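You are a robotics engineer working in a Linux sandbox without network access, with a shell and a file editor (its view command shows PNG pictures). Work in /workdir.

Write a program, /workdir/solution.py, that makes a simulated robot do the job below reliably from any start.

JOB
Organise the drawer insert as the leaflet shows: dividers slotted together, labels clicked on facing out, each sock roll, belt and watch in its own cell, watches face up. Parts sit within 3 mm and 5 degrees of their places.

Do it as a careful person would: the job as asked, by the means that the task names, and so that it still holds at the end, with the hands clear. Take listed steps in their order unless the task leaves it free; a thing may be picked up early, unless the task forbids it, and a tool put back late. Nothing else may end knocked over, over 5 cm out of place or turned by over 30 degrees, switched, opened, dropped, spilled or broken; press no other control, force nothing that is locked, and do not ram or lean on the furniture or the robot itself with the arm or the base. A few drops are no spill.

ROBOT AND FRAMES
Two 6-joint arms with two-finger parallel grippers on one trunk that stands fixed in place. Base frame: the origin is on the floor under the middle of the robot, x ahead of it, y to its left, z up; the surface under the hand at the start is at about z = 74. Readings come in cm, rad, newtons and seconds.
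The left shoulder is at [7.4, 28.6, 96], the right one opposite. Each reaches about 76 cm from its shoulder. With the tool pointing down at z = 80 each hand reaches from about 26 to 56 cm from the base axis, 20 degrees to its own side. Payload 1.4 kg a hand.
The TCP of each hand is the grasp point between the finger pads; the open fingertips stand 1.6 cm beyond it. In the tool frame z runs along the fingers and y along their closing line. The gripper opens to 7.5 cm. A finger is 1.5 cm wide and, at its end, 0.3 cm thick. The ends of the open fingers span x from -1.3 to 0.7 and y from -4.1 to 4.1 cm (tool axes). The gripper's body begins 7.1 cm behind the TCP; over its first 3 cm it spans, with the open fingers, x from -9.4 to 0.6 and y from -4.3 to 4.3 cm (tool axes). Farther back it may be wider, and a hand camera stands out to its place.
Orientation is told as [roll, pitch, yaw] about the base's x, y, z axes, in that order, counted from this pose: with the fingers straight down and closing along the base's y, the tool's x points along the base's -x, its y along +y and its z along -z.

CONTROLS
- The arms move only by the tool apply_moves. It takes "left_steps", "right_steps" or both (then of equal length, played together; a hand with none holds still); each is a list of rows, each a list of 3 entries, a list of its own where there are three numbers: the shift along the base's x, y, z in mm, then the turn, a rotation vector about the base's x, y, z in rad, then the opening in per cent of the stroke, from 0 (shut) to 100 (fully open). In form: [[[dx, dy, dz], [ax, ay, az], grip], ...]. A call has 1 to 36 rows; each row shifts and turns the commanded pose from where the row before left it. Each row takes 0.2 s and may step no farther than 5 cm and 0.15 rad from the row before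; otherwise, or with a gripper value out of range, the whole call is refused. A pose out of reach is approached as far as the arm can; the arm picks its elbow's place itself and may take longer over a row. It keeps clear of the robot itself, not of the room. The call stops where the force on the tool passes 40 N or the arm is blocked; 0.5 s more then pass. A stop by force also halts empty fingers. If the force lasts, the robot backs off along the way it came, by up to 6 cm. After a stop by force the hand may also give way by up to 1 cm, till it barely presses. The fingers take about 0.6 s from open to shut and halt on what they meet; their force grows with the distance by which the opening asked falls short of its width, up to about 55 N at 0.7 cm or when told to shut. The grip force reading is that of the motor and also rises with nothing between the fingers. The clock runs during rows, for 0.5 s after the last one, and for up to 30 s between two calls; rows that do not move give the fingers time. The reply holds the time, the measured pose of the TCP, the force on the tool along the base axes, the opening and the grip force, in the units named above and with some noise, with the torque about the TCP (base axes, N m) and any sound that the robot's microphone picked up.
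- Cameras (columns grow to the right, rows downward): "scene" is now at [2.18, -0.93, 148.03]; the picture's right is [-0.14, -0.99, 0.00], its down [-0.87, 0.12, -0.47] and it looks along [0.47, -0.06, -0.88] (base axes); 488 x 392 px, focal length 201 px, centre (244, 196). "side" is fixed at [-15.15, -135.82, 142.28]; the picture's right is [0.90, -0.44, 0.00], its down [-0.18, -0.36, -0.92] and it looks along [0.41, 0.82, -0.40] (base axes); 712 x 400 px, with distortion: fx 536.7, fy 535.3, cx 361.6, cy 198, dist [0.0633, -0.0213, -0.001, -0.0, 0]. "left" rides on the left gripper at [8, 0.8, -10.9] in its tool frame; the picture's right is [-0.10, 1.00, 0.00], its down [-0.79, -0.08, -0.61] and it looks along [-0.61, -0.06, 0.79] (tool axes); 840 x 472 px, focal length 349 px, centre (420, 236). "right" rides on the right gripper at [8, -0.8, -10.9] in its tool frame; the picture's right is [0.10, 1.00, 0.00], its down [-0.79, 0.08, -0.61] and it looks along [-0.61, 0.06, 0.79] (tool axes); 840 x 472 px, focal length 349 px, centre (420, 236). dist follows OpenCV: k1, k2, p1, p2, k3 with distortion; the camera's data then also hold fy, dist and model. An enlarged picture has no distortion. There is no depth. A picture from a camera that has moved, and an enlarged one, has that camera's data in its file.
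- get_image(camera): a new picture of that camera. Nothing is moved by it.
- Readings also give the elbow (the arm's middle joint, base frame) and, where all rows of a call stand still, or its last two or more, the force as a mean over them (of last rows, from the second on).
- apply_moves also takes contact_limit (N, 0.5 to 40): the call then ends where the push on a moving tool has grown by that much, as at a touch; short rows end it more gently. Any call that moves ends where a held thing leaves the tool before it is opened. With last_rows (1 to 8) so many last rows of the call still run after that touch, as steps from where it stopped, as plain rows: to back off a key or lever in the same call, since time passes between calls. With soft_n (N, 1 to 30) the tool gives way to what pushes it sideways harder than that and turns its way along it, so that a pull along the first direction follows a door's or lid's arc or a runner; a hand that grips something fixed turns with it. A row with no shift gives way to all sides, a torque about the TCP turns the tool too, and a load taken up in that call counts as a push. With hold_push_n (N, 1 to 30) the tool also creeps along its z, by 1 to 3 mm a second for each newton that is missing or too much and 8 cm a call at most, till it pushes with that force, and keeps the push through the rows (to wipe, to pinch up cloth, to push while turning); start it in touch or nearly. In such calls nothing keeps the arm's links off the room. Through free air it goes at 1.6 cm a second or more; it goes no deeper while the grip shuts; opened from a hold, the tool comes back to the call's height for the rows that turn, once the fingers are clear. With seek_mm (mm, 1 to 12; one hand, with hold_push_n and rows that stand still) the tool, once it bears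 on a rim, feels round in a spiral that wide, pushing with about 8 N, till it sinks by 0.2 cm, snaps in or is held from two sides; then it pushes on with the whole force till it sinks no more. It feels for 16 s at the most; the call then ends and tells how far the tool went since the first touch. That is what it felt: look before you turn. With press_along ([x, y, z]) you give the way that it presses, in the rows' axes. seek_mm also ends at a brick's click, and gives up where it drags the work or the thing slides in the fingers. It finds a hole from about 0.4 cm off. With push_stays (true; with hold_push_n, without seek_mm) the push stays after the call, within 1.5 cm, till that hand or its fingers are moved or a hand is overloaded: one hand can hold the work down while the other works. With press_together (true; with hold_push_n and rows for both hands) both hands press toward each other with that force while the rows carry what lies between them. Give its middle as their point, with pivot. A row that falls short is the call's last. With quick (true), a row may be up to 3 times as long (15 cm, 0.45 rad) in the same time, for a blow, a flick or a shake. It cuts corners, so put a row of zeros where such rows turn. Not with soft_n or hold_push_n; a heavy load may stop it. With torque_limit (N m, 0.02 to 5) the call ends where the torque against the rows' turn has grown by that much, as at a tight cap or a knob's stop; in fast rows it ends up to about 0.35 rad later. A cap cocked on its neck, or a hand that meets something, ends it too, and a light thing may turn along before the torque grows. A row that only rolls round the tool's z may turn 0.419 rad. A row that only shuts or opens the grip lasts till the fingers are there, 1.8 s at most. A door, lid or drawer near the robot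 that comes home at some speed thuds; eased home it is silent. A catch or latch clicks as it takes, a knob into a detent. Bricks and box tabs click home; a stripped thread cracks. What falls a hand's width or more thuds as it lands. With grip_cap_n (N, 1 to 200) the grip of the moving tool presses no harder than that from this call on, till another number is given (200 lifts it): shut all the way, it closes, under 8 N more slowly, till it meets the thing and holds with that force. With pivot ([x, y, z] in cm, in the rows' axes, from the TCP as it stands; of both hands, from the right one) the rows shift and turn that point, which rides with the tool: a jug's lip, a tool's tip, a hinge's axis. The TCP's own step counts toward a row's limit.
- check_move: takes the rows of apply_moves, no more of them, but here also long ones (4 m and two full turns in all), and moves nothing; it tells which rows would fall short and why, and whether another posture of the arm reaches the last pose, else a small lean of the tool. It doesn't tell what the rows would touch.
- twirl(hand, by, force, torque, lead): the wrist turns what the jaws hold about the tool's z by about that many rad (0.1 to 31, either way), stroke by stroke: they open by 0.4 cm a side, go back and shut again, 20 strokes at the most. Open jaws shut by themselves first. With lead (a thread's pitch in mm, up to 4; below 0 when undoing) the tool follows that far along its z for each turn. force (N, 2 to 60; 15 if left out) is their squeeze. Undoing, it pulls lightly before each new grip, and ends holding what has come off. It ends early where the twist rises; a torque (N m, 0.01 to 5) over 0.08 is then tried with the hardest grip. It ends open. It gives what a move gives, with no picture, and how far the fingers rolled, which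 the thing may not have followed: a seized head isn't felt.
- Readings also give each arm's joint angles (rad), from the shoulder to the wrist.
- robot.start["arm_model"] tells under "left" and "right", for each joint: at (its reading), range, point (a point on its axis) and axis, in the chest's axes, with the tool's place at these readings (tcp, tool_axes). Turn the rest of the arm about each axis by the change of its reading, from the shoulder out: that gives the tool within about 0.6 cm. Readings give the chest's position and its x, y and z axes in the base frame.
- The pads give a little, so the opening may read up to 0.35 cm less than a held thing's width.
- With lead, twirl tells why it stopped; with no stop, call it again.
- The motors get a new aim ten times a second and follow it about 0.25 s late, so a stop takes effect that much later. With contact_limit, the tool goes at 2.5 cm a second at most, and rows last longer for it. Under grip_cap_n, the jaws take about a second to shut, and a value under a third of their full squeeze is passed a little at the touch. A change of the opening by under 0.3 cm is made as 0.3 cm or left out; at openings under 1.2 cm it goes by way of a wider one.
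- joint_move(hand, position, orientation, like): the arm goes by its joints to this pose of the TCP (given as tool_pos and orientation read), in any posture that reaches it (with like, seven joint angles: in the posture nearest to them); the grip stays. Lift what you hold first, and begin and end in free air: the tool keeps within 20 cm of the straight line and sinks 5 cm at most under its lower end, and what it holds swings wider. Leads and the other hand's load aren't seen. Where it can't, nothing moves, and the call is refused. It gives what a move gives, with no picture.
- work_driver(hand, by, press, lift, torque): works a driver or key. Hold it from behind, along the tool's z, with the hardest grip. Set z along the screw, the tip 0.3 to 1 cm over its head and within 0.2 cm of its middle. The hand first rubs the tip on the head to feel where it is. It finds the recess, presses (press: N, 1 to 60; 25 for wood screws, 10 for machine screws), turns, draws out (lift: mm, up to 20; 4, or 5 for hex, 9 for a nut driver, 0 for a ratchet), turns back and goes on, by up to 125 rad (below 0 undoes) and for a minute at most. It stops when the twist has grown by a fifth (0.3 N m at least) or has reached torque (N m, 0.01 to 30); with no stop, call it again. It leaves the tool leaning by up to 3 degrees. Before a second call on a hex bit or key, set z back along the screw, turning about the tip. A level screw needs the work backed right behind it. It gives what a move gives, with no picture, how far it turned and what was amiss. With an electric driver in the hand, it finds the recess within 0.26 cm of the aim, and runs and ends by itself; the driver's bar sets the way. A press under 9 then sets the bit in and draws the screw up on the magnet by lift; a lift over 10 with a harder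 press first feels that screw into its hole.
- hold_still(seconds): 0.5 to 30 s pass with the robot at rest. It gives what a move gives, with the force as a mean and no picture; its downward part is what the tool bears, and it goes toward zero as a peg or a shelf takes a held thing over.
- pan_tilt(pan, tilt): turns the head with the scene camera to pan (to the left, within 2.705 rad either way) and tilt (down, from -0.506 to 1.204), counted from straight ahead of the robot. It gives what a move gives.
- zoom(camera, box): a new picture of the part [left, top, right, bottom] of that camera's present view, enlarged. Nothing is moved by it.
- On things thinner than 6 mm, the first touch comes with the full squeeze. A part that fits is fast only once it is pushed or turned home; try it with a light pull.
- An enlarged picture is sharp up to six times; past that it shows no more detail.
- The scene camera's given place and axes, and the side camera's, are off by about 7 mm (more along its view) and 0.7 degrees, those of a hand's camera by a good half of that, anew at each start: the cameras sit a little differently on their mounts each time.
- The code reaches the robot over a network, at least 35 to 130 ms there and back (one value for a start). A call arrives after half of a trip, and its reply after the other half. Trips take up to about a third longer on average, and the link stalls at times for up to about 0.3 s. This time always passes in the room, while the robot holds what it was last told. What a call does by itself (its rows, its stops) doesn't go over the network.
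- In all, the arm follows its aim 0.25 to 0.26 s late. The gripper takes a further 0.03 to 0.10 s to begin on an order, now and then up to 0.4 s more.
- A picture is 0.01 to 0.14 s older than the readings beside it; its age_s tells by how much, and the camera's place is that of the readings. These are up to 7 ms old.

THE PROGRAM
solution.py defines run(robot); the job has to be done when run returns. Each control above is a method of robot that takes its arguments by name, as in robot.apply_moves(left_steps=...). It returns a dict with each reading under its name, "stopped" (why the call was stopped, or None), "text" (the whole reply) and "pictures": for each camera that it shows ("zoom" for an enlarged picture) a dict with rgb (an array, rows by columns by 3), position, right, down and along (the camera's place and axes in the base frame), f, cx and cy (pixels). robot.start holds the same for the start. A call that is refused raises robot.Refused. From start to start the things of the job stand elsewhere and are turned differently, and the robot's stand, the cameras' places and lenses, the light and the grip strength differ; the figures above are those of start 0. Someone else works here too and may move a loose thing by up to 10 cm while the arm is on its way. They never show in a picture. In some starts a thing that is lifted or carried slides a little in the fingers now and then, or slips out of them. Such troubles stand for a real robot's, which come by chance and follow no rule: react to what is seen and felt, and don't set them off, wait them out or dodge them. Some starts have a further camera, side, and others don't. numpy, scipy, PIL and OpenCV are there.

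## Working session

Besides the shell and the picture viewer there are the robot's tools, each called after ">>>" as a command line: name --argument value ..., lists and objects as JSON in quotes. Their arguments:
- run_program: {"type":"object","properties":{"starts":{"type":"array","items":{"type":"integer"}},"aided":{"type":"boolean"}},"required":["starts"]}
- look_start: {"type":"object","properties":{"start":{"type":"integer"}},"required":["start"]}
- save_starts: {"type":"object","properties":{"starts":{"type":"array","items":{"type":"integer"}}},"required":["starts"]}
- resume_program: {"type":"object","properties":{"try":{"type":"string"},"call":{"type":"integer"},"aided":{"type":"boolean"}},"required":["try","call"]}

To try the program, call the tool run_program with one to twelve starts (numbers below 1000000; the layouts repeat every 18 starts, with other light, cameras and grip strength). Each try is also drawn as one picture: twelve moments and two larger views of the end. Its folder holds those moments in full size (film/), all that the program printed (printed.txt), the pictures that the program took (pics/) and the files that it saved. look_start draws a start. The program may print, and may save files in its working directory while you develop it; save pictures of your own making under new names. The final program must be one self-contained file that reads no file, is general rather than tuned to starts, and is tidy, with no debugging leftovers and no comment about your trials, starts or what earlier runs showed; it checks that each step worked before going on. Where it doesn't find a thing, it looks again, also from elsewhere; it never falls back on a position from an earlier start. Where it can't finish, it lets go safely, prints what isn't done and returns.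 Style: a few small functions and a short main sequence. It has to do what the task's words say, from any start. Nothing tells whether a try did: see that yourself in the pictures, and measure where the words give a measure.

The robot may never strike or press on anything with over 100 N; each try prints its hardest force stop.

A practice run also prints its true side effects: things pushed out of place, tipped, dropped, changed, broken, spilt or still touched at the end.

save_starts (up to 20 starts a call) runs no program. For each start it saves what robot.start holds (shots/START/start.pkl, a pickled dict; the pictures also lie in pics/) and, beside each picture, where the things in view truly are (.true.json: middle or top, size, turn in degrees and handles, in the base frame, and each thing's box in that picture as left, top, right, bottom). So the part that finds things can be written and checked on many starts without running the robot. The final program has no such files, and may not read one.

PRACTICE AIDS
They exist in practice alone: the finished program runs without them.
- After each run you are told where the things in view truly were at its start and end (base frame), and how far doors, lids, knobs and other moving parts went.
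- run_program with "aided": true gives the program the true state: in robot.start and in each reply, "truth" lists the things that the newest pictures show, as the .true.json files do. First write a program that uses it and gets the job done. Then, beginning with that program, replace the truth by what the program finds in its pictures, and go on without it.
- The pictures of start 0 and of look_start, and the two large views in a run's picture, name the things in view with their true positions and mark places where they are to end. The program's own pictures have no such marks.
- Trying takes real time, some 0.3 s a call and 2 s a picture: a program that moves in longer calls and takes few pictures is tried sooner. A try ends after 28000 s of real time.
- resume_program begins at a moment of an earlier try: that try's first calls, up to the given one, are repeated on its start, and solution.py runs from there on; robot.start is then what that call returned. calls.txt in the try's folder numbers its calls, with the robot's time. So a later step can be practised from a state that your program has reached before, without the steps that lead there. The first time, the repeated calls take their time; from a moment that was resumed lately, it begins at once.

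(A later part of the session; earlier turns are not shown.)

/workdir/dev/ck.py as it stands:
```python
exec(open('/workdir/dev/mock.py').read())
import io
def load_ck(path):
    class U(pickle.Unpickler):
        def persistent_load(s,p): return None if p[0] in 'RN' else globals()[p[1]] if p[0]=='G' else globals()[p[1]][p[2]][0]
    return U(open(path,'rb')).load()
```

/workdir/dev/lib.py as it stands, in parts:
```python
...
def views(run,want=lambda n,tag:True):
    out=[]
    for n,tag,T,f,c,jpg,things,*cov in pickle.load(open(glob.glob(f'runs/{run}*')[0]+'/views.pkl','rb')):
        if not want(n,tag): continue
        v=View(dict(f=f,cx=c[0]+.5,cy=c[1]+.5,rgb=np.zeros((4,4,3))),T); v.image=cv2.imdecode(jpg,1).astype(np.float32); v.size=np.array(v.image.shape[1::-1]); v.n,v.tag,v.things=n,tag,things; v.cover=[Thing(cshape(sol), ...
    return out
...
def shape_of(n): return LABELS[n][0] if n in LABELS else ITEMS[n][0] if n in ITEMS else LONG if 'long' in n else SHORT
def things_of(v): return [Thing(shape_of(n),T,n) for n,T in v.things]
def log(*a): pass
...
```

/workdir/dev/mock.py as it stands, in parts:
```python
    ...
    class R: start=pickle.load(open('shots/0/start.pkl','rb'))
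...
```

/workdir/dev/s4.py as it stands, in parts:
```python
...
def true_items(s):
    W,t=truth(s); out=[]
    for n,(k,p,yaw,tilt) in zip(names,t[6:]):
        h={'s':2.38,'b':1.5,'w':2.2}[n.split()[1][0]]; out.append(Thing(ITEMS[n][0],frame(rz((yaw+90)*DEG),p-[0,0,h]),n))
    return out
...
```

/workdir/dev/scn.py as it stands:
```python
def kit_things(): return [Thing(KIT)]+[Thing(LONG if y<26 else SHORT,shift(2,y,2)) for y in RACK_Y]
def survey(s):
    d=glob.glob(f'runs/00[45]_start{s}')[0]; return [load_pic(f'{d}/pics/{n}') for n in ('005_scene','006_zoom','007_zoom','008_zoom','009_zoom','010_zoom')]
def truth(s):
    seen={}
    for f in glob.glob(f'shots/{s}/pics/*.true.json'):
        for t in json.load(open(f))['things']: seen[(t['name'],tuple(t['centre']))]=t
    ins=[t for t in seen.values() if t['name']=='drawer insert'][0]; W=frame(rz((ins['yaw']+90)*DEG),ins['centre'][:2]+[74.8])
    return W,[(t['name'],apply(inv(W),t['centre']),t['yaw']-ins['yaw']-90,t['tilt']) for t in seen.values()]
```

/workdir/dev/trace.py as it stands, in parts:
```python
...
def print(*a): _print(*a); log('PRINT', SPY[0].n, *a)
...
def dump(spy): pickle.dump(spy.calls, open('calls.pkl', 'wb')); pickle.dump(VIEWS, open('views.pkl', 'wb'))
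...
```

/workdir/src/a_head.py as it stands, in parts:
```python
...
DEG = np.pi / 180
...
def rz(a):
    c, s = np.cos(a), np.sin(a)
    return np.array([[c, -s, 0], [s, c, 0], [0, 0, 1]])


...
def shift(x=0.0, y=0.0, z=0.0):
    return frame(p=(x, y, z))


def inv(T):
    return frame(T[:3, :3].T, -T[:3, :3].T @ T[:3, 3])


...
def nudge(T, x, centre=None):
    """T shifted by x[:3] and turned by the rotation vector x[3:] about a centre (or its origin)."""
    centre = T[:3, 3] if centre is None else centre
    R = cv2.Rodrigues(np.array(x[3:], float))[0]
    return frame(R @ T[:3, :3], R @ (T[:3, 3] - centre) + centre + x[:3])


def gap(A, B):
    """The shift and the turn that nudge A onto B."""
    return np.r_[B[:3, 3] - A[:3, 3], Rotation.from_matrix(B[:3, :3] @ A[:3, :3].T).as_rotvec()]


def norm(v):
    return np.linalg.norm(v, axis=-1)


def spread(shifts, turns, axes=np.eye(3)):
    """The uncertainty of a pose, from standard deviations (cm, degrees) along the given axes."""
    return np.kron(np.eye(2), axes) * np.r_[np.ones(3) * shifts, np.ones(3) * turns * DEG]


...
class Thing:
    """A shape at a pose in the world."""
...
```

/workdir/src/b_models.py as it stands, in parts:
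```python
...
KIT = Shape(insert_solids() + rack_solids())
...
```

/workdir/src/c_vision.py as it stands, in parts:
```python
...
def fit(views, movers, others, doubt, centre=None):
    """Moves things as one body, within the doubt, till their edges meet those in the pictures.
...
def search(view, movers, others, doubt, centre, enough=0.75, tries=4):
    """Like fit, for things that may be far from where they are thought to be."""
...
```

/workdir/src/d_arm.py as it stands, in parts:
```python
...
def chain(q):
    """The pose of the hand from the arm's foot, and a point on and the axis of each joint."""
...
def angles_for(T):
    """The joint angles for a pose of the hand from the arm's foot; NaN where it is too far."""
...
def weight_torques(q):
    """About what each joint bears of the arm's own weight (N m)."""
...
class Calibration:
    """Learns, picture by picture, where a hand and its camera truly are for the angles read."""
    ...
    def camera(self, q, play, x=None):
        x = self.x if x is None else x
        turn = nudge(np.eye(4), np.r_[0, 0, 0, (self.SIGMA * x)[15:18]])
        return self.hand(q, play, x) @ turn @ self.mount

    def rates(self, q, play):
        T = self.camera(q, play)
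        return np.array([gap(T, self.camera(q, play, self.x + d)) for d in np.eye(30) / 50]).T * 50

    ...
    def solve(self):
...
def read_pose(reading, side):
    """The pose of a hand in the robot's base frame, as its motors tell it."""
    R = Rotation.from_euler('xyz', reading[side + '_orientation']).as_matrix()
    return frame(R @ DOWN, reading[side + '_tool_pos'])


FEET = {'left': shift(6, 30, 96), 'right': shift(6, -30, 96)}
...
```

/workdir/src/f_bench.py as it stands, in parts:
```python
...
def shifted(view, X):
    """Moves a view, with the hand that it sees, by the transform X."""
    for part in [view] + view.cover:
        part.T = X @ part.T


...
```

```bash
cd /workdir && cat > dev/k8.py <<'E'
exec(open('/workdir/dev/ck.py').read())
b=load_ck(sys.argv[1]); a=b.right if sys.argv[2]=='r' else b.left; c=a.calibration
C=pickle.load(open(os.path.dirname(sys.argv[1])+'/calls.pkl','rb'))
D=[]
for n,name,kw,r in C:
    if a.side+'_joint angles' in r:
        q=angles_for(inv(FEET[a.side])@read_pose(r,a.side)); j=np.array(r[a.side+'_joint angles'])[[0,1,3,4,5,6]]; D.append(np.r_[q,j])
D=np.array(D); print('q - joints', (D[:,:6]-D[:,6:]).mean(0), (D[:,:6]-D[:,6:]).std(0)*57.3); print(D[[3,50,100]])
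S=[]
for s in c.sightings:
    if not any(abs(s[0]-t[0]).max()<0.03 for t in S): S.append(s)
W=[]
for s in S:
    w,V=np.linalg.eigh((s[4]+s[4].T)/2); W.append((V*np.sqrt(w.clip(0))).T)
def model(kind):
    def cam(x,q,play):
        p=c.SIGMA*x[:30]; e=x[30:]
        if kind>=1:
            T=chain(q)[0]; q=angles_for(shift(*e[:3]*2)@T); 
            if np.isnan(q).any(): return np.eye(4)
        true=q+p[:6]+p[18:24]*weight_torques(q)+p[24:]*play
        H=nudge(c.foot,p[6:12]*([.3]*3+[1]*3 if kind>=1 else 1))@chain(true)[0]@shift(*p[12:15])
        return H@nudge(np.eye(4),np.r_[0,0,0,p[15:18]])@c.mount
    return cam
for kind in (0,1):
    cam=model(kind)
    def res(x): return np.concatenate([w@gap(cam(x,s[0],s[1]),s[3]) for s,w in zip(S,W)]+[x])
    x0=np.r_[c.x,0,0,0]
    if kind: x0[30:]=(c.SIGMA*c.x)[6:9]/2; x0[6:9]=0
    r=least_squares(res,x0,loss='soft_l1',f_scale=3); p=c.SIGMA*r.x[:30]
    chi=(r.fun[:6*len(S)].reshape(-1,6)**2).sum(1)
    print(kind,len(S),'cost %.0f'%r.cost,'zero',p[:6]/DEG,'foot',p[6:9],p[9:12]/DEG,'c',r.x[30:]*2,'chi med %.1f'%np.median(chi))
    for k in np.argsort(-chi)[:6]:
        m=gap(cam(r.x,*S[k][:2]),S[k][3]); print('    ',k,'%.0f'%chi[k],S[k][0],m[:3],m[3:]/DEG)
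E
python dev/k8.py runs/023_start22/ck_956_grey_sock.pkl r
```

```text
q - joints [ 0.    0.    0.   -0.   -0.61  1.56] [  0.04   0.05   0.06   0.08  39.08 124.29]
[[-1.28  0.13  1.63  1.4   0.    0.06 -1.28  0.13  1.63  1.41  1.57 -0.06]
 [-0.29 -0.02  1.81  1.42  0.71  1.52 -0.29 -0.02  1.81  1.42  0.86 -1.52]
 [-0.29 -0.02  1.81  1.42  0.71  1.52 -0.29 -0.02  1.81  1.42  0.86 -1.52]]
0 24 cost 245 zero [ 0.15 -0.56  1.2  -8.07  0.19 -1.44] foot [-2.87  0.03  0.22] [-0.1  -0.81  0.06] c [0. 0. 0.] chi med 18.3
     6 185 [ 0.67  0.74  1.3   1.36 -0.11  0.74] [0.31 0.01 0.23] [-0.31 -0.86 -0.21]
     19 71 [ 0.88  1.    0.81  1.1  -0.38 -0.78] [ 0.32  0.03 -0.11] [-0.03  0.08  0.18]
     3 45 [0.29 0.67 1.29 1.2  0.23 0.44] [ 0.21  0.15 -0.04] [-0.13  0.04 -0.02]
     21 45 [0.93 0.85 1.11 1.03 0.18 0.64] [-0.15 -0.18  0.05] [-0.01 -0.09  0.03]
     1 42 [ 0.56  0.48  1.34  1.38 -0.06 -0.79] [-0.18 -0.05  0.08] [ 0.05  0.29 -0.12]
     5 33 [ 0.84  0.79  1.15  0.96 -0.38 -0.74] [-0.18  0.02  0.07] [ 0.11 -0.03 -0.13]
1 24 cost 247 zero [ 0.16 -0.55  1.26 -8.01 -0.03 -1.42] foot [-4.9  -4.57 -1.08] [-0.08 -0.85  0.06] c [-1.36  1.38  0.48] chi med 15.3
     6 187 [ 0.67  0.74  1.3   1.36 -0.11  0.74] [0.3  0.01 0.25] [-0.31 -0.87 -0.27]
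     19 67 [ 0.88  1.    0.81  1.1  -0.38 -0.78] [ 0.31  0.01 -0.1 ] [-0.03  0.06  0.21]
     3 51 [0.29 0.67 1.29 1.2  0.23 0.44] [ 0.22  0.16 -0.06] [-0.13  0.05 -0.03]
     21 42 [0.93 0.85 1.11 1.03 0.18 0.64] [-0.15 -0.16  0.06] [ 0.03 -0.09  0.05]
     20 36 [0.92 0.8  1.18 0.98 0.22 0.64] [-0.06 -0.06 -0.01] [0.25 0.09 0.39]
     1 34 [ 0.56  0.48  1.34  1.38 -0.06 -0.79] [-0.16 -0.04  0.09] [ 0.01  0.25 -0.14]
```

```bash
cd /workdir && sed -i "s/^exec(open('\/workdir\/dev\/s4.py').read().split(\"if __name__\")\[0\])/exec(open('\/workdir\/dev\/s4.py').read().split('if __na'+'me__')[0])/" dev/i1.py && cat > dev/k9.py <<'E'
exec(open('/workdir/dev/ck.py').read()); exec(open('/workdir/dev/s4.py').read().split('if __na'+'me__')[0])
run,side,lay=sys.argv[1],sys.argv[2],int(sys.argv[3])
N=[int(l.split()[1]) for l in open(f'runs/{run}/log.txt') if l.startswith('look') and l.split()[2]==side]
C=pickle.load(open(f'runs/{run}/calls.pkl','rb')); Q={}; q=None; play=np.zeros(6)
for n,name,kw,r in C:
    if name=='apply_moves' and side+'_steps' in kw:
        p=angles_for(inv(FEET[side])@read_pose(r,side)); play=play if q is None else np.clip(play+(p-q)/(0.15*DEG),-1,1); q=p
    Q[n]=q,play
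sel=[]
for n in N:
    if not any(abs(Q[n][0]-Q[m][0]).max()<0.04 for m in sel): sel.append(n)
S=[]
for v in views(run,lambda n,tag:tag=='look' and n in sel):
    th=things_of(v) if 0 else [Thing(shape_of(n),T,n) for n,T in v.things]
    have={t.name:t for t in th}; marks=[Thing(KIT)]+[t for t in th if 'divider' in t.name]
    marks+=[t for t in true_items(lay) if t.name not in have or norm(have[t.name].T[:2,3]-t.T[:2,3])<2.5 and have[t.name].T[2,3]<1]
    others=[t for t in th if t.name not in [m.name for m in marks]]
    eye=v.T[:3,3].copy(); T0=v.T
    sh,info=search(v,marks,others,spread(0.3,0.7),eye,0.9,3); shifted(v,inv(marks[0].T))
    marks=[Thing(t.shape,inv(marks[0].T)@t.T) for t in marks]; sh,info=fit([v],marks,others,spread(0.3,0.7),eye); shifted(v,inv(marks[0].T))
    g=gap(T0,v.T); print(v.n,'%.2f'%sh,Q[v.n][0],g[:3],g[3:]/DEG)
    S.append((*Q[v.n],v.n,v.T,np.linalg.solve(np.eye(6)+info@Calibration.NOISE@Calibration.NOISE.T,info),sh))
pickle.dump(S,open(f'dev/S_{run}_{side}.pkl','wb'))
E
python dev/k9.py 023_start22 right 4
```

```text
11 0.71 [ 0.79  0.67  1.06  1.16 -0.09 -0.34] [-0.01 -0.   -0.03] [ 0.02 -0.05  0.01]
13 0.76 [ 0.56  0.48  1.34  1.38 -0.06 -0.79] [0.04 0.02 0.04] [-0.03  0.08  0.  ]
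15 0.68 [0.71 0.73 1.16 0.99 0.22 0.5 ] [-0.02  0.01 -0.  ] [-0.01 -0.04 -0.03]
17 0.62 [0.29 0.67 1.29 1.2  0.23 0.44] [-0.06 -0.    0.01] [-0.04 -0.09 -0.05]
19 0.71 [0.95 0.78 1.14 1.07 0.23 0.71] [-0.66 -0.03  0.04] [-0.04  0.14  0.17]
21 0.72 [ 0.84  0.79  1.15  0.96 -0.38 -0.74] [ 0.02 -0.07  0.01] [0.03 0.04 0.12]
23 0.68 [ 0.67  0.74  1.3   1.36 -0.11  0.74] [-0.62  0.15 -0.17] [-0.27  0.51  0.19]
47 0.73 [-0.29 -0.02  1.81  1.42  0.71  1.52] [-0.16 -0.05  0.22] [-0.18 -0.01 -0.15]
488 0.60 [-0.13  0.34  1.84  1.23  0.32 -1.13] [ 0.03 -0.08  0.25] [-0.14  0.31  0.18]
490 0.65 [-0.5   0.42  1.62  1.34  0.12 -0.78] [-0.13 -0.37  0.03] [ 0.11 -0.29 -0.02]
492 0.69 [-0.53  0.57  1.48  1.23  0.34 -1.53] [0.38 0.39 0.11] [-1.41  1.14  0.14]
494 0.71 [-0.07  0.8   0.97  1.2  -0.23 -0.65] [ 0.82  0.11 -0.47] [-0.09 -0.73 -0.46]
496 0.68 [ 0.28  0.81  0.98  1.17 -0.17 -0.49] [ 1.17  0.37 -0.48] [-0.44  0.08 -0.61]
498 0.56 [-0.11  0.66  1.34  1.3   0.35 -1.43] [ 0.27  0.09 -0.04] [-0.78 -0.08  0.17]
547 0.61 [-0.09  0.18  2.28  0.88  0.71  1.71] [-0.38 -0.05  0.13] [-0.21 -0.17 -0.24]
639 0.55 [-0.17  0.77  1.3   1.28  0.48  1.79] [ 0.2   0.25 -0.03] [-0.13 -0.49 -0.26]
648 0.35 [0.98 0.97 0.87 1.   0.27 0.56] [ 0.5   0.41 -0.62] [ 0.14 -0.68  0.45]
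687 0.56 [0.04 0.76 1.31 0.71 0.06 0.14] [ 0.81  0.2  -0.22] [ 0.05 -0.08 -0.16]
693 0.54 [ 0.88  0.98  0.82  1.12 -0.37 -0.79] [ 0.76 -0.05 -0.18] [ 0.02  0.34 -0.19]
707 0.60 [-0.09  0.45  1.83  1.01 -0.36 -1.63] [ 0.13 -0.54 -0.05] [ 0.22  0.16 -0.1 ]
715 0.48 [0.92 0.8  1.18 0.98 0.22 0.64] [-0.47  0.01  0.05] [-0.1  -0.41 -0.41]
723 0.65 [0.93 0.85 1.11 1.03 0.18 0.64] [-0.15 -0.01  0.05] [-0.06 -0.19 -0.2 ]
738 0.67 [-0.05  0.91  0.79  1.37 -0.29 -0.94] [ 0.67 -0.48 -0.47] [ 1.36 -0.9   0.14]
740 0.68 [ 0.31  0.87  0.87  1.28 -0.25 -0.78] [ 1.32  0.04 -0.54] [-0.17  0.31 -0.59]
799 0.69 [-0.05  0.88  0.84  1.34 -0.3  -0.94] [ 0.65 -0.51 -0.43] [ 0.79 -1.13 -0.02]
```

```bash
cd /workdir && cat > dev/k10.py <<'E'
exec(open('/workdir/dev/ck.py').read())
import glob
run,side=sys.argv[1:3]
b=load_ck(sorted(glob.glob(f'runs/{run}/ck_*'))[0]); a=getattr(b,side); c=a.calibration
S=[s for s in pickle.load(open(f'dev/S_{run}_{side}.pkl','rb')) if s[5]>0.45]
def cam(x,s): return c.camera(s[0],s[1],x)
def res(x): return np.concatenate([gap(cam(x,s),s[3])[3:]/(0.25*DEG) for s in S]+[x])
r=least_squares(res,c.x*0,loss='soft_l1'); p=c.SIGMA*r.x; print('zero',p[:6]/DEG,'footrot',p[9:12]/DEG,'cam',p[15:18]/DEG,'sag',p[18:24]/DEG)
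for s in sorted(S,key=lambda s:s[0][2]):
    g=gap(cam(r.x,s),s[3]); read=c.foot@chain(s[0])[0]; true=s[3]@inv(c.mount)
    print(s[2],s[0],'tcp',chain(s[0])[0][:3,3].round(),'e',g[:3],(g[3:]/DEG).round(1),'true-read',true[:3,3]-read[:3,3])
E
python dev/k10.py 023_start22 right
```

```text
zero [ 0.23 -2.15 -2.15 -2.15  0.47 -1.73] footrot [-0.29 -1.    0.08] cam [0.05 0.09 0.05] sag [ 0.    0.02  0.01  0.69  0.93 -0.  ]
738 [-0.05  0.91  0.79  1.37 -0.29 -0.94] tcp [47. -4. -5.] e [-1.56 -0.48 -3.72] [ 1.  -0.7  0.3] true-read [ 0.59 -0.02 -0.39]
693 [ 0.88  0.98  0.82  1.12 -0.37 -0.79] tcp [35. 38. -9.] e [-2.01  0.23 -3.54] [-0.2  0.3 -0.1] true-read [-0.96  2.03 -0.28]
799 [-0.05  0.88  0.84  1.34 -0.3  -0.94] tcp [47. -4. -5.] e [-1.65 -0.43 -3.7 ] [ 0.7 -0.8  0.2] true-read [ 0.53 -0.01 -0.3 ]
740 [ 0.31  0.87  0.87  1.28 -0.25 -0.78] tcp [45. 13. -6.] e [-1.06  0.25 -3.52] [ 0.1  0.3 -0.3] true-read [ 0.59  1.09 -0.47]
494 [-0.07  0.8   0.97  1.2  -0.23 -0.65] tcp [47. -5. -5.] e [-1.62  0.01 -3.85] [-0.2 -0.4 -0.5] true-read [ 0.34  0.19 -0.25]
496 [ 0.28  0.81  0.98  1.17 -0.17 -0.49] tcp [45. 12. -6.] e [-1.26  0.4  -3.7 ] [-0.4  0.1 -0.6] true-read [ 0.41  1.07 -0.38]
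11 [ 0.79  0.67  1.06  1.16 -0.09 -0.34] tcp [32. 32. -1.] e [-2.38  0.48 -3.02] [-0.  -0.  -0.1] true-read [-1.54  1.92  0.11]
723 [0.93 0.85 1.11 1.03 0.18 0.64] tcp [ 28.  38. -11.] e [-2.74 -0.35 -2.97] [-0.  -0.1 -0.2] true-read [-1.76  1.69 -0.21]
19 [0.95 0.78 1.14 1.07 0.23 0.71] tcp [26. 38. -8.] e [-2.82 -0.02 -2.99] [-0.1  0.  -0.1] true-read [-1.86  1.75 -0.09]
21 [ 0.84  0.79  1.15  0.96 -0.38 -0.74] tcp [35. 34. -9.] e [-2.94  0.1  -3.02] [ 0.  -0.2 -0. ] true-read [-1.95  2.09  0.17]
15 [0.71 0.73 1.16 0.99 0.22 0.5 ] tcp [35. 32. -6.] e [-2.24  0.08 -3.22] [0.1 0.2 0. ] true-read [-1.03  1.5   0.08]
715 [0.92 0.8  1.18 0.98 0.22 0.64] tcp [ 27.  38. -10.] e [-2.98 -0.23 -3.05] [0.1 0.  0. ] true-read [-1.83  1.6  -0.04]
17 [0.29 0.67 1.29 1.2  0.23 0.44] tcp [37. 13. -7.] e [-2.28 -0.12 -2.89] [ 0.1  0.  -0. ] true-read [-0.39  0.94 -0.42]
639 [-0.17  0.77  1.3   1.28  0.48  1.79] tcp [ 41.  -3. -11.] e [-2.51 -0.2  -3.19] [-0.1 -0.1 -0. ] true-read [-0.03 -0.29 -0.32]
23 [ 0.67  0.74  1.3   1.36 -0.11  0.74] tcp [31. 18. -8.] e [-2.79  0.03 -2.64] [-0.3 -0.   0.1] true-read [-1.32  1.68 -0.92]
687 [0.04 0.76 1.31 0.71 0.06 0.14] tcp [ 49.   3. -11.] e [-2.38 -0.16 -3.32] [-0.1  0.2 -0.1] true-read [-0.15  0.29  0.51]
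13 [ 0.56  0.48  1.34  1.38 -0.06 -0.79] tcp [29. 20. -1.] e [-2.36  0.35 -2.42] [ 0.2  0.2 -0. ] true-read [-1.09  1.78 -0.28]
498 [-0.11  0.66  1.34  1.3   0.35 -1.43] tcp [40.  5. -5.] e [-2.44  0.21 -2.83] [-0.7 -0.1  0.2] true-read [-0.35  0.18 -0.24]
492 [-0.53  0.57  1.48  1.23  0.34 -1.53] tcp [ 37. -11.  -5.] e [-2.23  0.42 -2.9 ] [-1.2  1.4  0.1] true-read [-0.56 -0.63  0.06]
490 [-0.5   0.42  1.62  1.34  0.12 -0.78] tcp [28. -9. -4.] e [-2.87 -0.56 -2.74] [0.2 0.  0.1] true-read [-0.65 -1.18 -0.81]
47 [-0.29 -0.02  1.81  1.42  0.71  1.52] tcp [26.  0.  4.] e [-1.9  -0.75 -2.02] [ 0.1 -0.1  0.1] true-read [-0.74 -1.02  0.14]
707 [-0.09  0.45  1.83  1.01 -0.36 -1.63] tcp [ 32.  -5. -12.] e [-3.09 -0.19 -2.33] [0.2 0.1 0. ] true-read [-0.2  -0.03 -0.05]
488 [-0.13  0.34  1.84  1.23  0.32 -1.13] tcp [28.  5. -5.] e [-2.87 -0.11 -2.33] [-0.1 -0.   0.1] true-read [-0.62 -0.31 -0.55]
547 [-0.09  0.18  2.28  0.88  0.71  1.71] tcp [ 23.   6. -12.] e [-3.28 -0.34 -1.84] [ 0.1 -0.1  0.1] true-read [-0.67 -0.56 -0.13]
```

```bash
cd /workdir && cat > dev/k11.py <<'E'
exec(open('/workdir/dev/ck.py').read())
import glob
run,side=sys.argv[1:3]
b=load_ck(sorted(glob.glob(f'runs/{run}/ck_*'))[0]); a=getattr(b,side); c=a.calibration
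S=[s for s in pickle.load(open(f'dev/S_{run}_{side}.pkl','rb')) if s[5]>0.45]
W=[]
for s in S:
    w,V=np.linalg.eigh((s[4]+s[4].T)/2); W.append((V*np.sqrt(w.clip(0))).T)
def jac(q):
    T,P,A=chain(q); return np.vstack([np.cross(A,T[:3,3]-P).T,A.T])
def cam(kind,x,q,play):
    p=c.SIGMA*x[:30]; e=x[30:]; sh=np.zeros(3)
    true=q+p[:6]+p[18:24]*weight_torques(q)+p[24:]*play; foot=p[6:12].copy()
    if kind!='const': foot[:3]*=0.3
    C=2*e[:3]
    if kind=='fade': sh=C*np.interp(q[2],[.8,.95,1.1,1.3,1.6,2.2],np.r_[1+.3*e[3:7],1,1+.3*e[7]])
    if kind in('dls','dls0'):
        J=jac(true if kind=='dls' else q); w=np.r_[1,1,1,[30*np.exp(e[4])]*3]; J=J*w[:,None]; true=true+J.T@np.linalg.solve(J@J.T+(4*np.exp(e[3]))**2*np.eye(6),np.r_[C,0,0,0])
    if kind=='back':
        t=true.copy()
        for _ in range(8):
            J=jac(t); w=np.r_[1,1,1,[30*np.exp(e[4])]*3]; J=J*w[:,None]; t=0.3*t+0.7*(true+J.T@np.linalg.solve(J@J.T+(2*np.exp(e[3]))**2*np.eye(6),np.r_[C,0,0,0]))
        true=t
    if kind=='gear': true=true+(q-[0,.6,1.3,1.1,0,0])*0.03*e[2:8]; foot[:3]/=0.3
    H=nudge(c.foot,foot)@shift(*sh)@chain(true)[0]@shift(*p[12:15])
    return H@nudge(np.eye(4),np.r_[0,0,0,p[15:18]])@c.mount
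for kind in sys.argv[3:]:
    def res(x): return np.concatenate([w@gap(cam(kind,x,s[0],s[1]),s[3]) for s,w in zip(S,W)]+[x])
    x0=np.r_[c.x,np.zeros(8)]
    if kind not in('const','gear'): x0[30:33]=(c.SIGMA*c.x)[6:9]/2; x0[6:9]=0
    r=least_squares(res,x0,loss='soft_l1',f_scale=3,max_nfev=30); p=c.SIGMA*r.x[:30]
    chi=(r.fun[:6*len(S)].reshape(-1,6)**2).sum(1)
    print(kind,len(S),'cost %.0f'%r.cost,'zero',p[:6]/DEG,'foot',p[6:9],p[9:12]/DEG,'e',r.x[30:],'chi med %.1f'%np.median(chi))
    for k in np.argsort(-chi)[:3]:
        m=gap(cam(kind,r.x,*S[k][:2]),S[k][3]); print('    ',S[k][2],'%.0f'%chi[k],S[k][0],m[:3],m[3:]/DEG)
E
python dev/k11.py 023_start22 right const fade dls dls0 back gear
```

```text
const 24 cost 622 zero [ 0.69 -0.89  2.57 -9.8   0.22 -2.26] foot [-2.6  -0.66  0.99] [ 0.11 -1.01  0.25] e [0. 0. 0. 0. 0. 0. 0. 0.] chi med 71.8
     693 209 [ 0.88  0.98  0.82  1.12 -0.37 -0.79] [ 0.45  0.01 -0.15] [-0.35  0.28 -0.07]
     496 202 [ 0.28  0.81  0.98  1.17 -0.17 -0.49] [ 0.53  0.33 -0.43] [-0.81  0.01 -0.53]
     740 179 [ 0.31  0.87  0.87  1.28 -0.25 -0.78] [ 0.67  0.13 -0.35] [-0.37  0.35 -0.23]
fade 24 cost 320 zero [ 0.59 -0.64  0.96 -7.37  0.3  -2.09] foot [-0.98 -1.51 -3.7 ] [ 0.04 -1.    0.21] e [-1.42 -0.05  0.68 -1.32 -1.31 -0.3  -0.46 -0.15] chi med 27.7
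     723 85 [0.93 0.85 1.11 1.03 0.18 0.64] [ 0.19 -0.23  0.01] [-0.06  0.01 -0.14]
     15 75 [0.71 0.73 1.16 0.99 0.22 0.5 ] [ 0.36 -0.   -0.18] [0.08 0.02 0.16]
     23 68 [ 0.67  0.74  1.3   1.36 -0.11  0.74] [-0.08  0.24  0.19] [-0.48  0.29  0.06]
dls 24 cost 523 zero [  0.45  -0.64   1.76 -10.28   0.04  -1.96] foot [-1.5  -3.09 -3.92] [ 0.4  -1.12  0.16] e [-1.35  0.29  1.51  0.82  2.51  0.    0.    0.  ] chi med 48.6
     693 242 [ 0.88  0.98  0.82  1.12 -0.37 -0.79] [ 0.53 -0.08 -0.07] [-0.14  0.24 -0.02]
     496 170 [ 0.28  0.81  0.98  1.17 -0.17 -0.49] [ 0.35  0.25 -0.52] [-0.72 -0.13 -0.45]
     740 135 [ 0.31  0.87  0.87  1.28 -0.25 -0.78] [ 0.43 -0.01 -0.38] [-0.22  0.08 -0.18]
dls0 24 cost 541 zero [ 0.5  -1.63  2.02 -9.55 -0.09 -2.02] foot [-3.78 -2.96 -0.48] [ 0.46 -1.23  0.18] e [-0.93  0.25  0.62  0.92  2.38  0.    0.    0.  ] chi med 52.3
     693 214 [ 0.88  0.98  0.82  1.12 -0.37 -0.79] [ 0.5  -0.09 -0.07] [-0.13  0.24 -0.01]
     496 194 [ 0.28  0.81  0.98  1.17 -0.17 -0.49] [ 0.37  0.24 -0.54] [-0.72 -0.14 -0.43]
     740 157 [ 0.31  0.87  0.87  1.28 -0.25 -0.78] [ 0.47 -0.   -0.4 ] [-0.2   0.07 -0.16]
back 24 cost 529 zero [ 0.58 -2.24  1.97 -8.77  0.07 -2.07] foot [ 1.87 -5.51  5.69] [ 0.35 -1.02  0.2 ] e [-1.67  0.52 -0.63  0.56  1.93  0.    0.    0.  ] chi med 49.1
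     693 236 [ 0.88  0.98  0.82  1.12 -0.37 -0.79] [ 0.48 -0.08 -0.17] [-0.2   0.12 -0.04]
     496 208 [ 0.28  0.81  0.98  1.17 -0.17 -0.49] [ 0.39  0.23 -0.55] [-0.73 -0.13 -0.47]
     740 179 [ 0.31  0.87  0.87  1.28 -0.25 -0.78] [ 0.47 -0.02 -0.45] [-0.24  0.13 -0.19]
gear 24 cost 562 zero [ 0.69 -1.57 -0.35 -8.8   0.19 -2.23] foot [-2.53 -0.68  0.63] [ 0.23 -1.03  0.25] e [-0.   -0.    0.07  0.59  0.7   0.12 -0.52  0.01] chi med 62.3
     693 185 [ 0.88  0.98  0.82  1.12 -0.37 -0.79] [ 0.43 -0.03 -0.12] [-0.33  0.21 -0.13]
     496 180 [ 0.28  0.81  0.98  1.17 -0.17 -0.49] [ 0.47  0.35 -0.45] [-0.86  0.04 -0.56]
     740 139 [ 0.31  0.87  0.87  1.28 -0.25 -0.78] [ 0.6   0.14 -0.36] [-0.44  0.36 -0.27]
```

```bash
cd /workdir && cat > dev/k12.py <<'E'
exec(open('/workdir/dev/ck.py').read())
import glob
run,side=sys.argv[1:3]
b=load_ck(sorted(glob.glob(f'runs/{run}/ck_*'))[0]); a=getattr(b,side); c=a.calibration
S=[s for s in pickle.load(open(f'dev/S_{run}_{side}.pkl','rb')) if s[5]>0.45]
W=[]
for s in S:
    w,V=np.linalg.eigh((s[4]+s[4].T)/2); W.append((V*np.sqrt(w.clip(0))).T)
r=least_squares(lambda x:np.concatenate([w@gap(c.camera(s[0],s[1],x),s[3]) for s,w in zip(S,W)]+[x]),c.x,loss='soft_l1',f_scale=3); c.x=r.x
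y=np.concatenate([w@gap(c.camera(s[0],s[1]),s[3]) for s,w in zip(S,W)]); J=np.vstack([w@c.rates(s[0],s[1]) for s,w in zip(S,W)])
F={'1':lambda q:1,'cos0':lambda q:np.cos(q[0]),'sin0':lambda q:np.sin(q[0]),'q1':lambda q:q[1],'q2':lambda q:q[2],'cot':lambda q:.3/np.tan((q[2]-.24)/2),'q3':lambda q:q[3],'pitch':lambda q:q[1:4].sum(),'s5':lambda q:np.sin(q[5]),'c5':lambda q:np.cos(q[5]),'q4':lambda q:q[4],'cotcos':lambda q:.3*np.cos(q[0])/np.tan((q[2]-.24)/2),'low':lambda q:max(0,1.15-q[2])*3}
def dirs(q):
    e=np.eye(6); R=rz(q[0]); T,P,A=chain(q); cam=(T@c.mount)[:3,3]
    D={'x':e[0],'y':e[1],'z':e[2],'rad':np.r_[R[:,0],0,0,0],'tan':np.r_[R[:,1],0,0,0]}
    for k in range(3): D['tool%d'%k]=np.r_[T[:3,k],0,0,0]
    for k in range(6): D['j%d'%k]=np.r_[np.cross(A[k],cam-P[k]),A[k]]*2*DEG
    return D
cols={(d,f):np.concatenate([w@dirs(s[0])[d]*F[f](s[0]) for s,w in zip(S,W)])*2 for d in dirs(S[0][0]) for f in F}
def cost(keys):
    A=np.column_stack([J]+[cols[k] for k in keys]); x0=np.r_[c.x,np.zeros(len(keys))]; wt=np.ones(len(y))
    for _ in range(6):
        x=np.linalg.solve((A.T*wt)@A+np.eye(len(x0)),(A.T*wt)@y-x0); res=y-A@x; wt=1/np.sqrt(1+res**2/9)
    return (9*(np.sqrt(1+res**2/9)-1)).sum()+.5*((x+x0)**2).sum(),(x+x0)
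keys=[]; print(cost([])[0])
for _ in range(5):
    rank=sorted((cost(keys+[k])[0],k) for k in cols if k not in keys); keys.append(rank[0][1]); x=cost(keys)[1]
    print([(round(a),k) for a,k in rank[:4]],x[30:]*2,'zero',x[:6]*2.5,'foot',x[6:9]*1.5)
E
python dev/k12.py 023_start22 right
```

```text
624.1084192492547
[(363, ('x', 'cotcos')), (420, ('x', 'cot')), (445, ('x', 'low')), (448, ('j3', 'cotcos'))] [2.07] zero [ 0.47 -1.53 -0.56 -6.76  0.15 -1.91] foot [-3.78 -0.4  -0.19]
[(295, ('z', 'cotcos')), (299, ('tool2', 'cotcos')), (307, ('tool2', 'low')), (311, ('z', 'low'))] [ 2.01 -0.95] zero [ 0.43 -1.06 -0.2  -6.29  0.36 -1.91] foot [-3.72 -0.36 -0.14]
[(266, ('y', 'cos0')), (274, ('tool0', 'sin0')), (275, ('x', 's5')), (275, ('j5', 'cotcos'))] [ 2.14 -0.9   0.97] zero [ 0.3  -0.11 -0.88 -6.14  0.35 -1.75] foot [-4.05 -1.16 -0.06]
[(248, ('j5', 'cotcos')), (251, ('tool1', 'sin0')), (253, ('j5', 'low')), (254, ('j5', 'cot'))] [ 2.15 -1.02  0.93 -0.35] zero [ 0.29 -0.04 -0.73 -6.06  0.4  -1.43] foot [-4.03 -1.11 -0.03]
[(232, ('tool1', 'sin0')), (236, ('tool2', 'sin0')), (237, ('x', 'low')), (238, ('z', 'sin0'))] [ 2.06 -1.04  0.93 -0.35  0.2 ] zero [ 0.25 -0.25 -0.4  -6.05  0.4  -1.36] foot [-3.9  -1.08 -0.09]
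```

```bash
cd /workdir && python - <<'E'
s=open('dev/k11.py').read()
s=s.replace("    if kind=='gear'","""    if kind.startswith('cap'):
        J=jac(true if 't' in kind else q); d=np.linalg.solve(J,np.r_[C,0,0,0]); size=norm(d) if '2' in kind else abs(d).max()
        f=min(1,0.17*np.exp(e[3]*.5)*(1.4 if '2' in kind else 1)/size)
        if 's' in kind: sh=C*f
        else: true=true+f*d
    if kind=='gear'""")
open('dev/k11.py','w').write(s)
E
python dev/k11.py 023_start22 right cap caps cap2 cap2s capt capts
```

```text
cap 24 cost 196 zero [ 0.27  0.33  0.44 -7.87  0.36 -1.78] foot [-2.84 -0.01 -2.37] [-0.01 -1.25  0.1 ] e [-1.13 -0.14  0.62 -1.03  0.    0.    0.    0.  ] chi med 14.2
     723 49 [0.93 0.85 1.11 1.03 0.18 0.64] [ 0.05 -0.2   0.04] [-0.02 -0.06 -0.15]
     492 44 [-0.53  0.57  1.48  1.23  0.34 -1.53] [ 0.43  0.78 -0.06] [-1.47  1.01  0.05]
     496 39 [ 0.28  0.81  0.98  1.17 -0.17 -0.49] [ 0.17  0.29 -0.22] [-0.53  0.06 -0.49]
caps 24 cost 208 zero [ 0.18 -0.24  0.53 -7.58  0.36 -1.82] foot [-2.67 -0.09 -2.65] [-0.06 -1.02  0.24] e [-1.14 -0.15  0.55 -0.9   0.    0.    0.    0.  ] chi med 15.6
     723 64 [0.93 0.85 1.11 1.03 0.18 0.64] [ 0.04 -0.24  0.04] [-0.03 -0.05 -0.14]
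     492 44 [-0.53  0.57  1.48  1.23  0.34 -1.53] [ 0.41  0.77 -0.06] [-1.47  1.02  0.04]
     496 38 [ 0.28  0.81  0.98  1.17 -0.17 -0.49] [ 0.16  0.29 -0.22] [-0.54  0.02 -0.49]
cap2 24 cost 200 zero [ 0.27  0.34  0.29 -7.73  0.32 -1.79] foot [-1.69  0.06 -2.73] [ 0.   -1.26  0.1 ] e [-1.31 -0.15  0.67 -0.76  0.    0.    0.    0.  ] chi med 12.5
     723 54 [0.93 0.85 1.11 1.03 0.18 0.64] [ 0.03 -0.22  0.05] [-0.02 -0.06 -0.15]
     492 42 [-0.53  0.57  1.48  1.23  0.34 -1.53] [ 0.42  0.77 -0.05] [-1.47  0.99  0.05]
     496 39 [ 0.28  0.81  0.98  1.17 -0.17 -0.49] [ 0.17  0.29 -0.23] [-0.52  0.04 -0.48]
cap2s 24 cost 213 zero [-0.13 -0.29  0.53 -7.54  0.34 -1.84] foot [-1.95 -0.09 -3.  ] [-0.06 -1.    0.56] e [-1.25 -0.15  0.6  -0.81  0.    0.    0.    0.  ] chi med 14.5
     723 71 [0.93 0.85 1.11 1.03 0.18 0.64] [ 0.02 -0.25  0.06] [-0.02 -0.05 -0.14]
     492 43 [-0.53  0.57  1.48  1.23  0.34 -1.53] [ 0.4   0.76 -0.06] [-1.47  1.02  0.04]
     494 40 [-0.07  0.8   0.97  1.2  -0.23 -0.65] [-0.31  0.18 -0.26] [-0.24 -0.75 -0.33]
capt 24 cost 200 zero [ 0.27  0.35  0.17 -7.61  0.35 -1.78] foot [-2.62  0.03 -2.12] [-0.06 -1.    0.1 ] e [-1.21 -0.16  0.57 -0.76  0.    0.    0.    0.  ] chi med 15.4
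     723 55 [0.93 0.85 1.11 1.03 0.18 0.64] [ 0.07 -0.22  0.02] [-0.04 -0.03 -0.14]
     492 46 [-0.53  0.57  1.48  1.23  0.34 -1.53] [ 0.43  0.77 -0.08] [-1.47  1.06  0.05]
     494 38 [-0.07  0.8   0.97  1.2  -0.23 -0.65] [-0.29  0.18 -0.26] [-0.26 -0.73 -0.35]
capts 24 cost 207 zero [ 0.31 -0.2   0.55 -7.61  0.36 -1.82] foot [-2.69 -0.1  -2.66] [-0.06 -1.02  0.11] e [-1.14 -0.15  0.56 -0.91  0.    0.    0.    0.  ] chi med 15.6
     723 63 [0.93 0.85 1.11 1.03 0.18 0.64] [ 0.05 -0.24  0.04] [-0.03 -0.05 -0.15]
     492 44 [-0.53  0.57  1.48  1.23  0.34 -1.53] [ 0.41  0.77 -0.07] [-1.47  1.03  0.04]
     496 40 [ 0.28  0.81  0.98  1.17 -0.17 -0.49] [ 0.16  0.29 -0.22] [-0.54  0.03 -0.5 ]
```

```bash
cd /workdir && cat > dev/k13.py <<'E'
exec(open('/workdir/dev/ck.py').read())
import glob
for d in sorted(glob.glob('runs/0[12]*')):
    P=sorted(glob.glob(d+'/ck_*'),key=lambda p:int(p.split('/')[-1].split('_')[1]))
    if not P: continue
    try: b=load_ck(P[min(len(P)-1,8)])
    except Exception as e: print(d,e); continue
    C=pickle.load(open(d+'/calls.pkl','rb'))
    for a in b.arms:
        c=a.calibration; p=c.SIGMA*c.x; q=np.array([0,.5,1.4,np.pi-1.9,0,0])
        print(d[5:],a.side[0],len(c.sightings),'zero',(p[:6]/DEG).round(1),'foot',p[6:9].round(1),'-err',(chain(q)[0]-chain(q+p[:6])[0])[:3,3].round(1))
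E
python dev/k13.py; ls dev/*.pkl; head -c 1500 dev/k6.py
```

```text
dev/S_023_start22_right.pkl
dev/cal22.pkl
dev/fit8.pkl
dev/fit8b.pkl
dev/fit8c.pkl
dev/g.pkl
dev/items3.pkl
dev/items3b.pkl
dev/k.pkl
dev/labT.pkl
dev/sceneT.pkl
dev/sceneT8.pkl
dev/sceneX.pkl
dev/v8.pkl
dev/z8.pkl
__name__='x'; exec(open('/workdir/dev/mock.py').read())
OUT=pickle.load(open('dev/cal22.pkl','rb')); ims=[]
for k,((st,side),d) in enumerate(OUT.items()):
    c=Calibration(d['foot'],d['mount']); c.x=d['x'].copy()
    for q,p,cam,info in d['cal']+d['test']:
        if q[2]>1.2: c.sightings.append((q,p,c.rates(q,p),cam,info))
    c.solve(); P=c.SIGMA*c.x; true=inv(shift(*LAY[st%18],74.8))@FEET[side]; off=gap(true,nudge(c.foot,P[6:12]))
    print(st,side,len(d['test']),len(c.sightings),'foot',off*[1,1,1,57,57,57],'zero',P[:6]/DEG)
    im=np.full((330,480,3),255,np.uint8); px=lambda x,y:(int((x-.45)*300),int(165-y*90))
    for y in (-1,0,1): cv2.line(im,px(0,y),px(3,y),(200,200,200))
    for x in (.5,1,1.5): cv2.line(im,px(x,-2),px(x,2),(200,200,200))
    for q,p,cam,info in d['test']:
        H=c.hand(q,p); X=cam@inv(c.camera(q,p)); e=gap(H,X@H); pts=chain(q)[1]; u=pts[3]-pts[1]; u/=norm(u); t=rz(q[0])[:,1]; n=np.cross(u,t)
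        for y,col,r in zip([e[:3]@u,e[:3]@t,e[:3]@n,e[3:]@t*57,-off[:3]@u],[(255,0,0),(0,160,0),(0,0,255),(200,160,0),(0,0,0)],[4,2,2,2,2]): cv2.circle(im,px(q[2],y),r,col,-1)
    ims.append(im)
tile(ims,3)Traceback (most recent call last):
  File "/workdir/dev/k13.py", line 4, in <module>
    P=sorted(glob.glob(d+'/ck_*'),key=lambda p:int(p.split('/')[-1].split('_')[1]))
  File "/workdir/dev/k13.py", line 4, in <lambda>
    P=sorted(glob.glob(d+'/ck_*'),key=lambda p:int(p.split('/')[-1].split('_')[1]))
                                               ~~~^^^^^^^^^^^^^^^^^^^^^^^^^^^^^^^^
ValueError: invalid literal for int() with base 10: 'cal'
```

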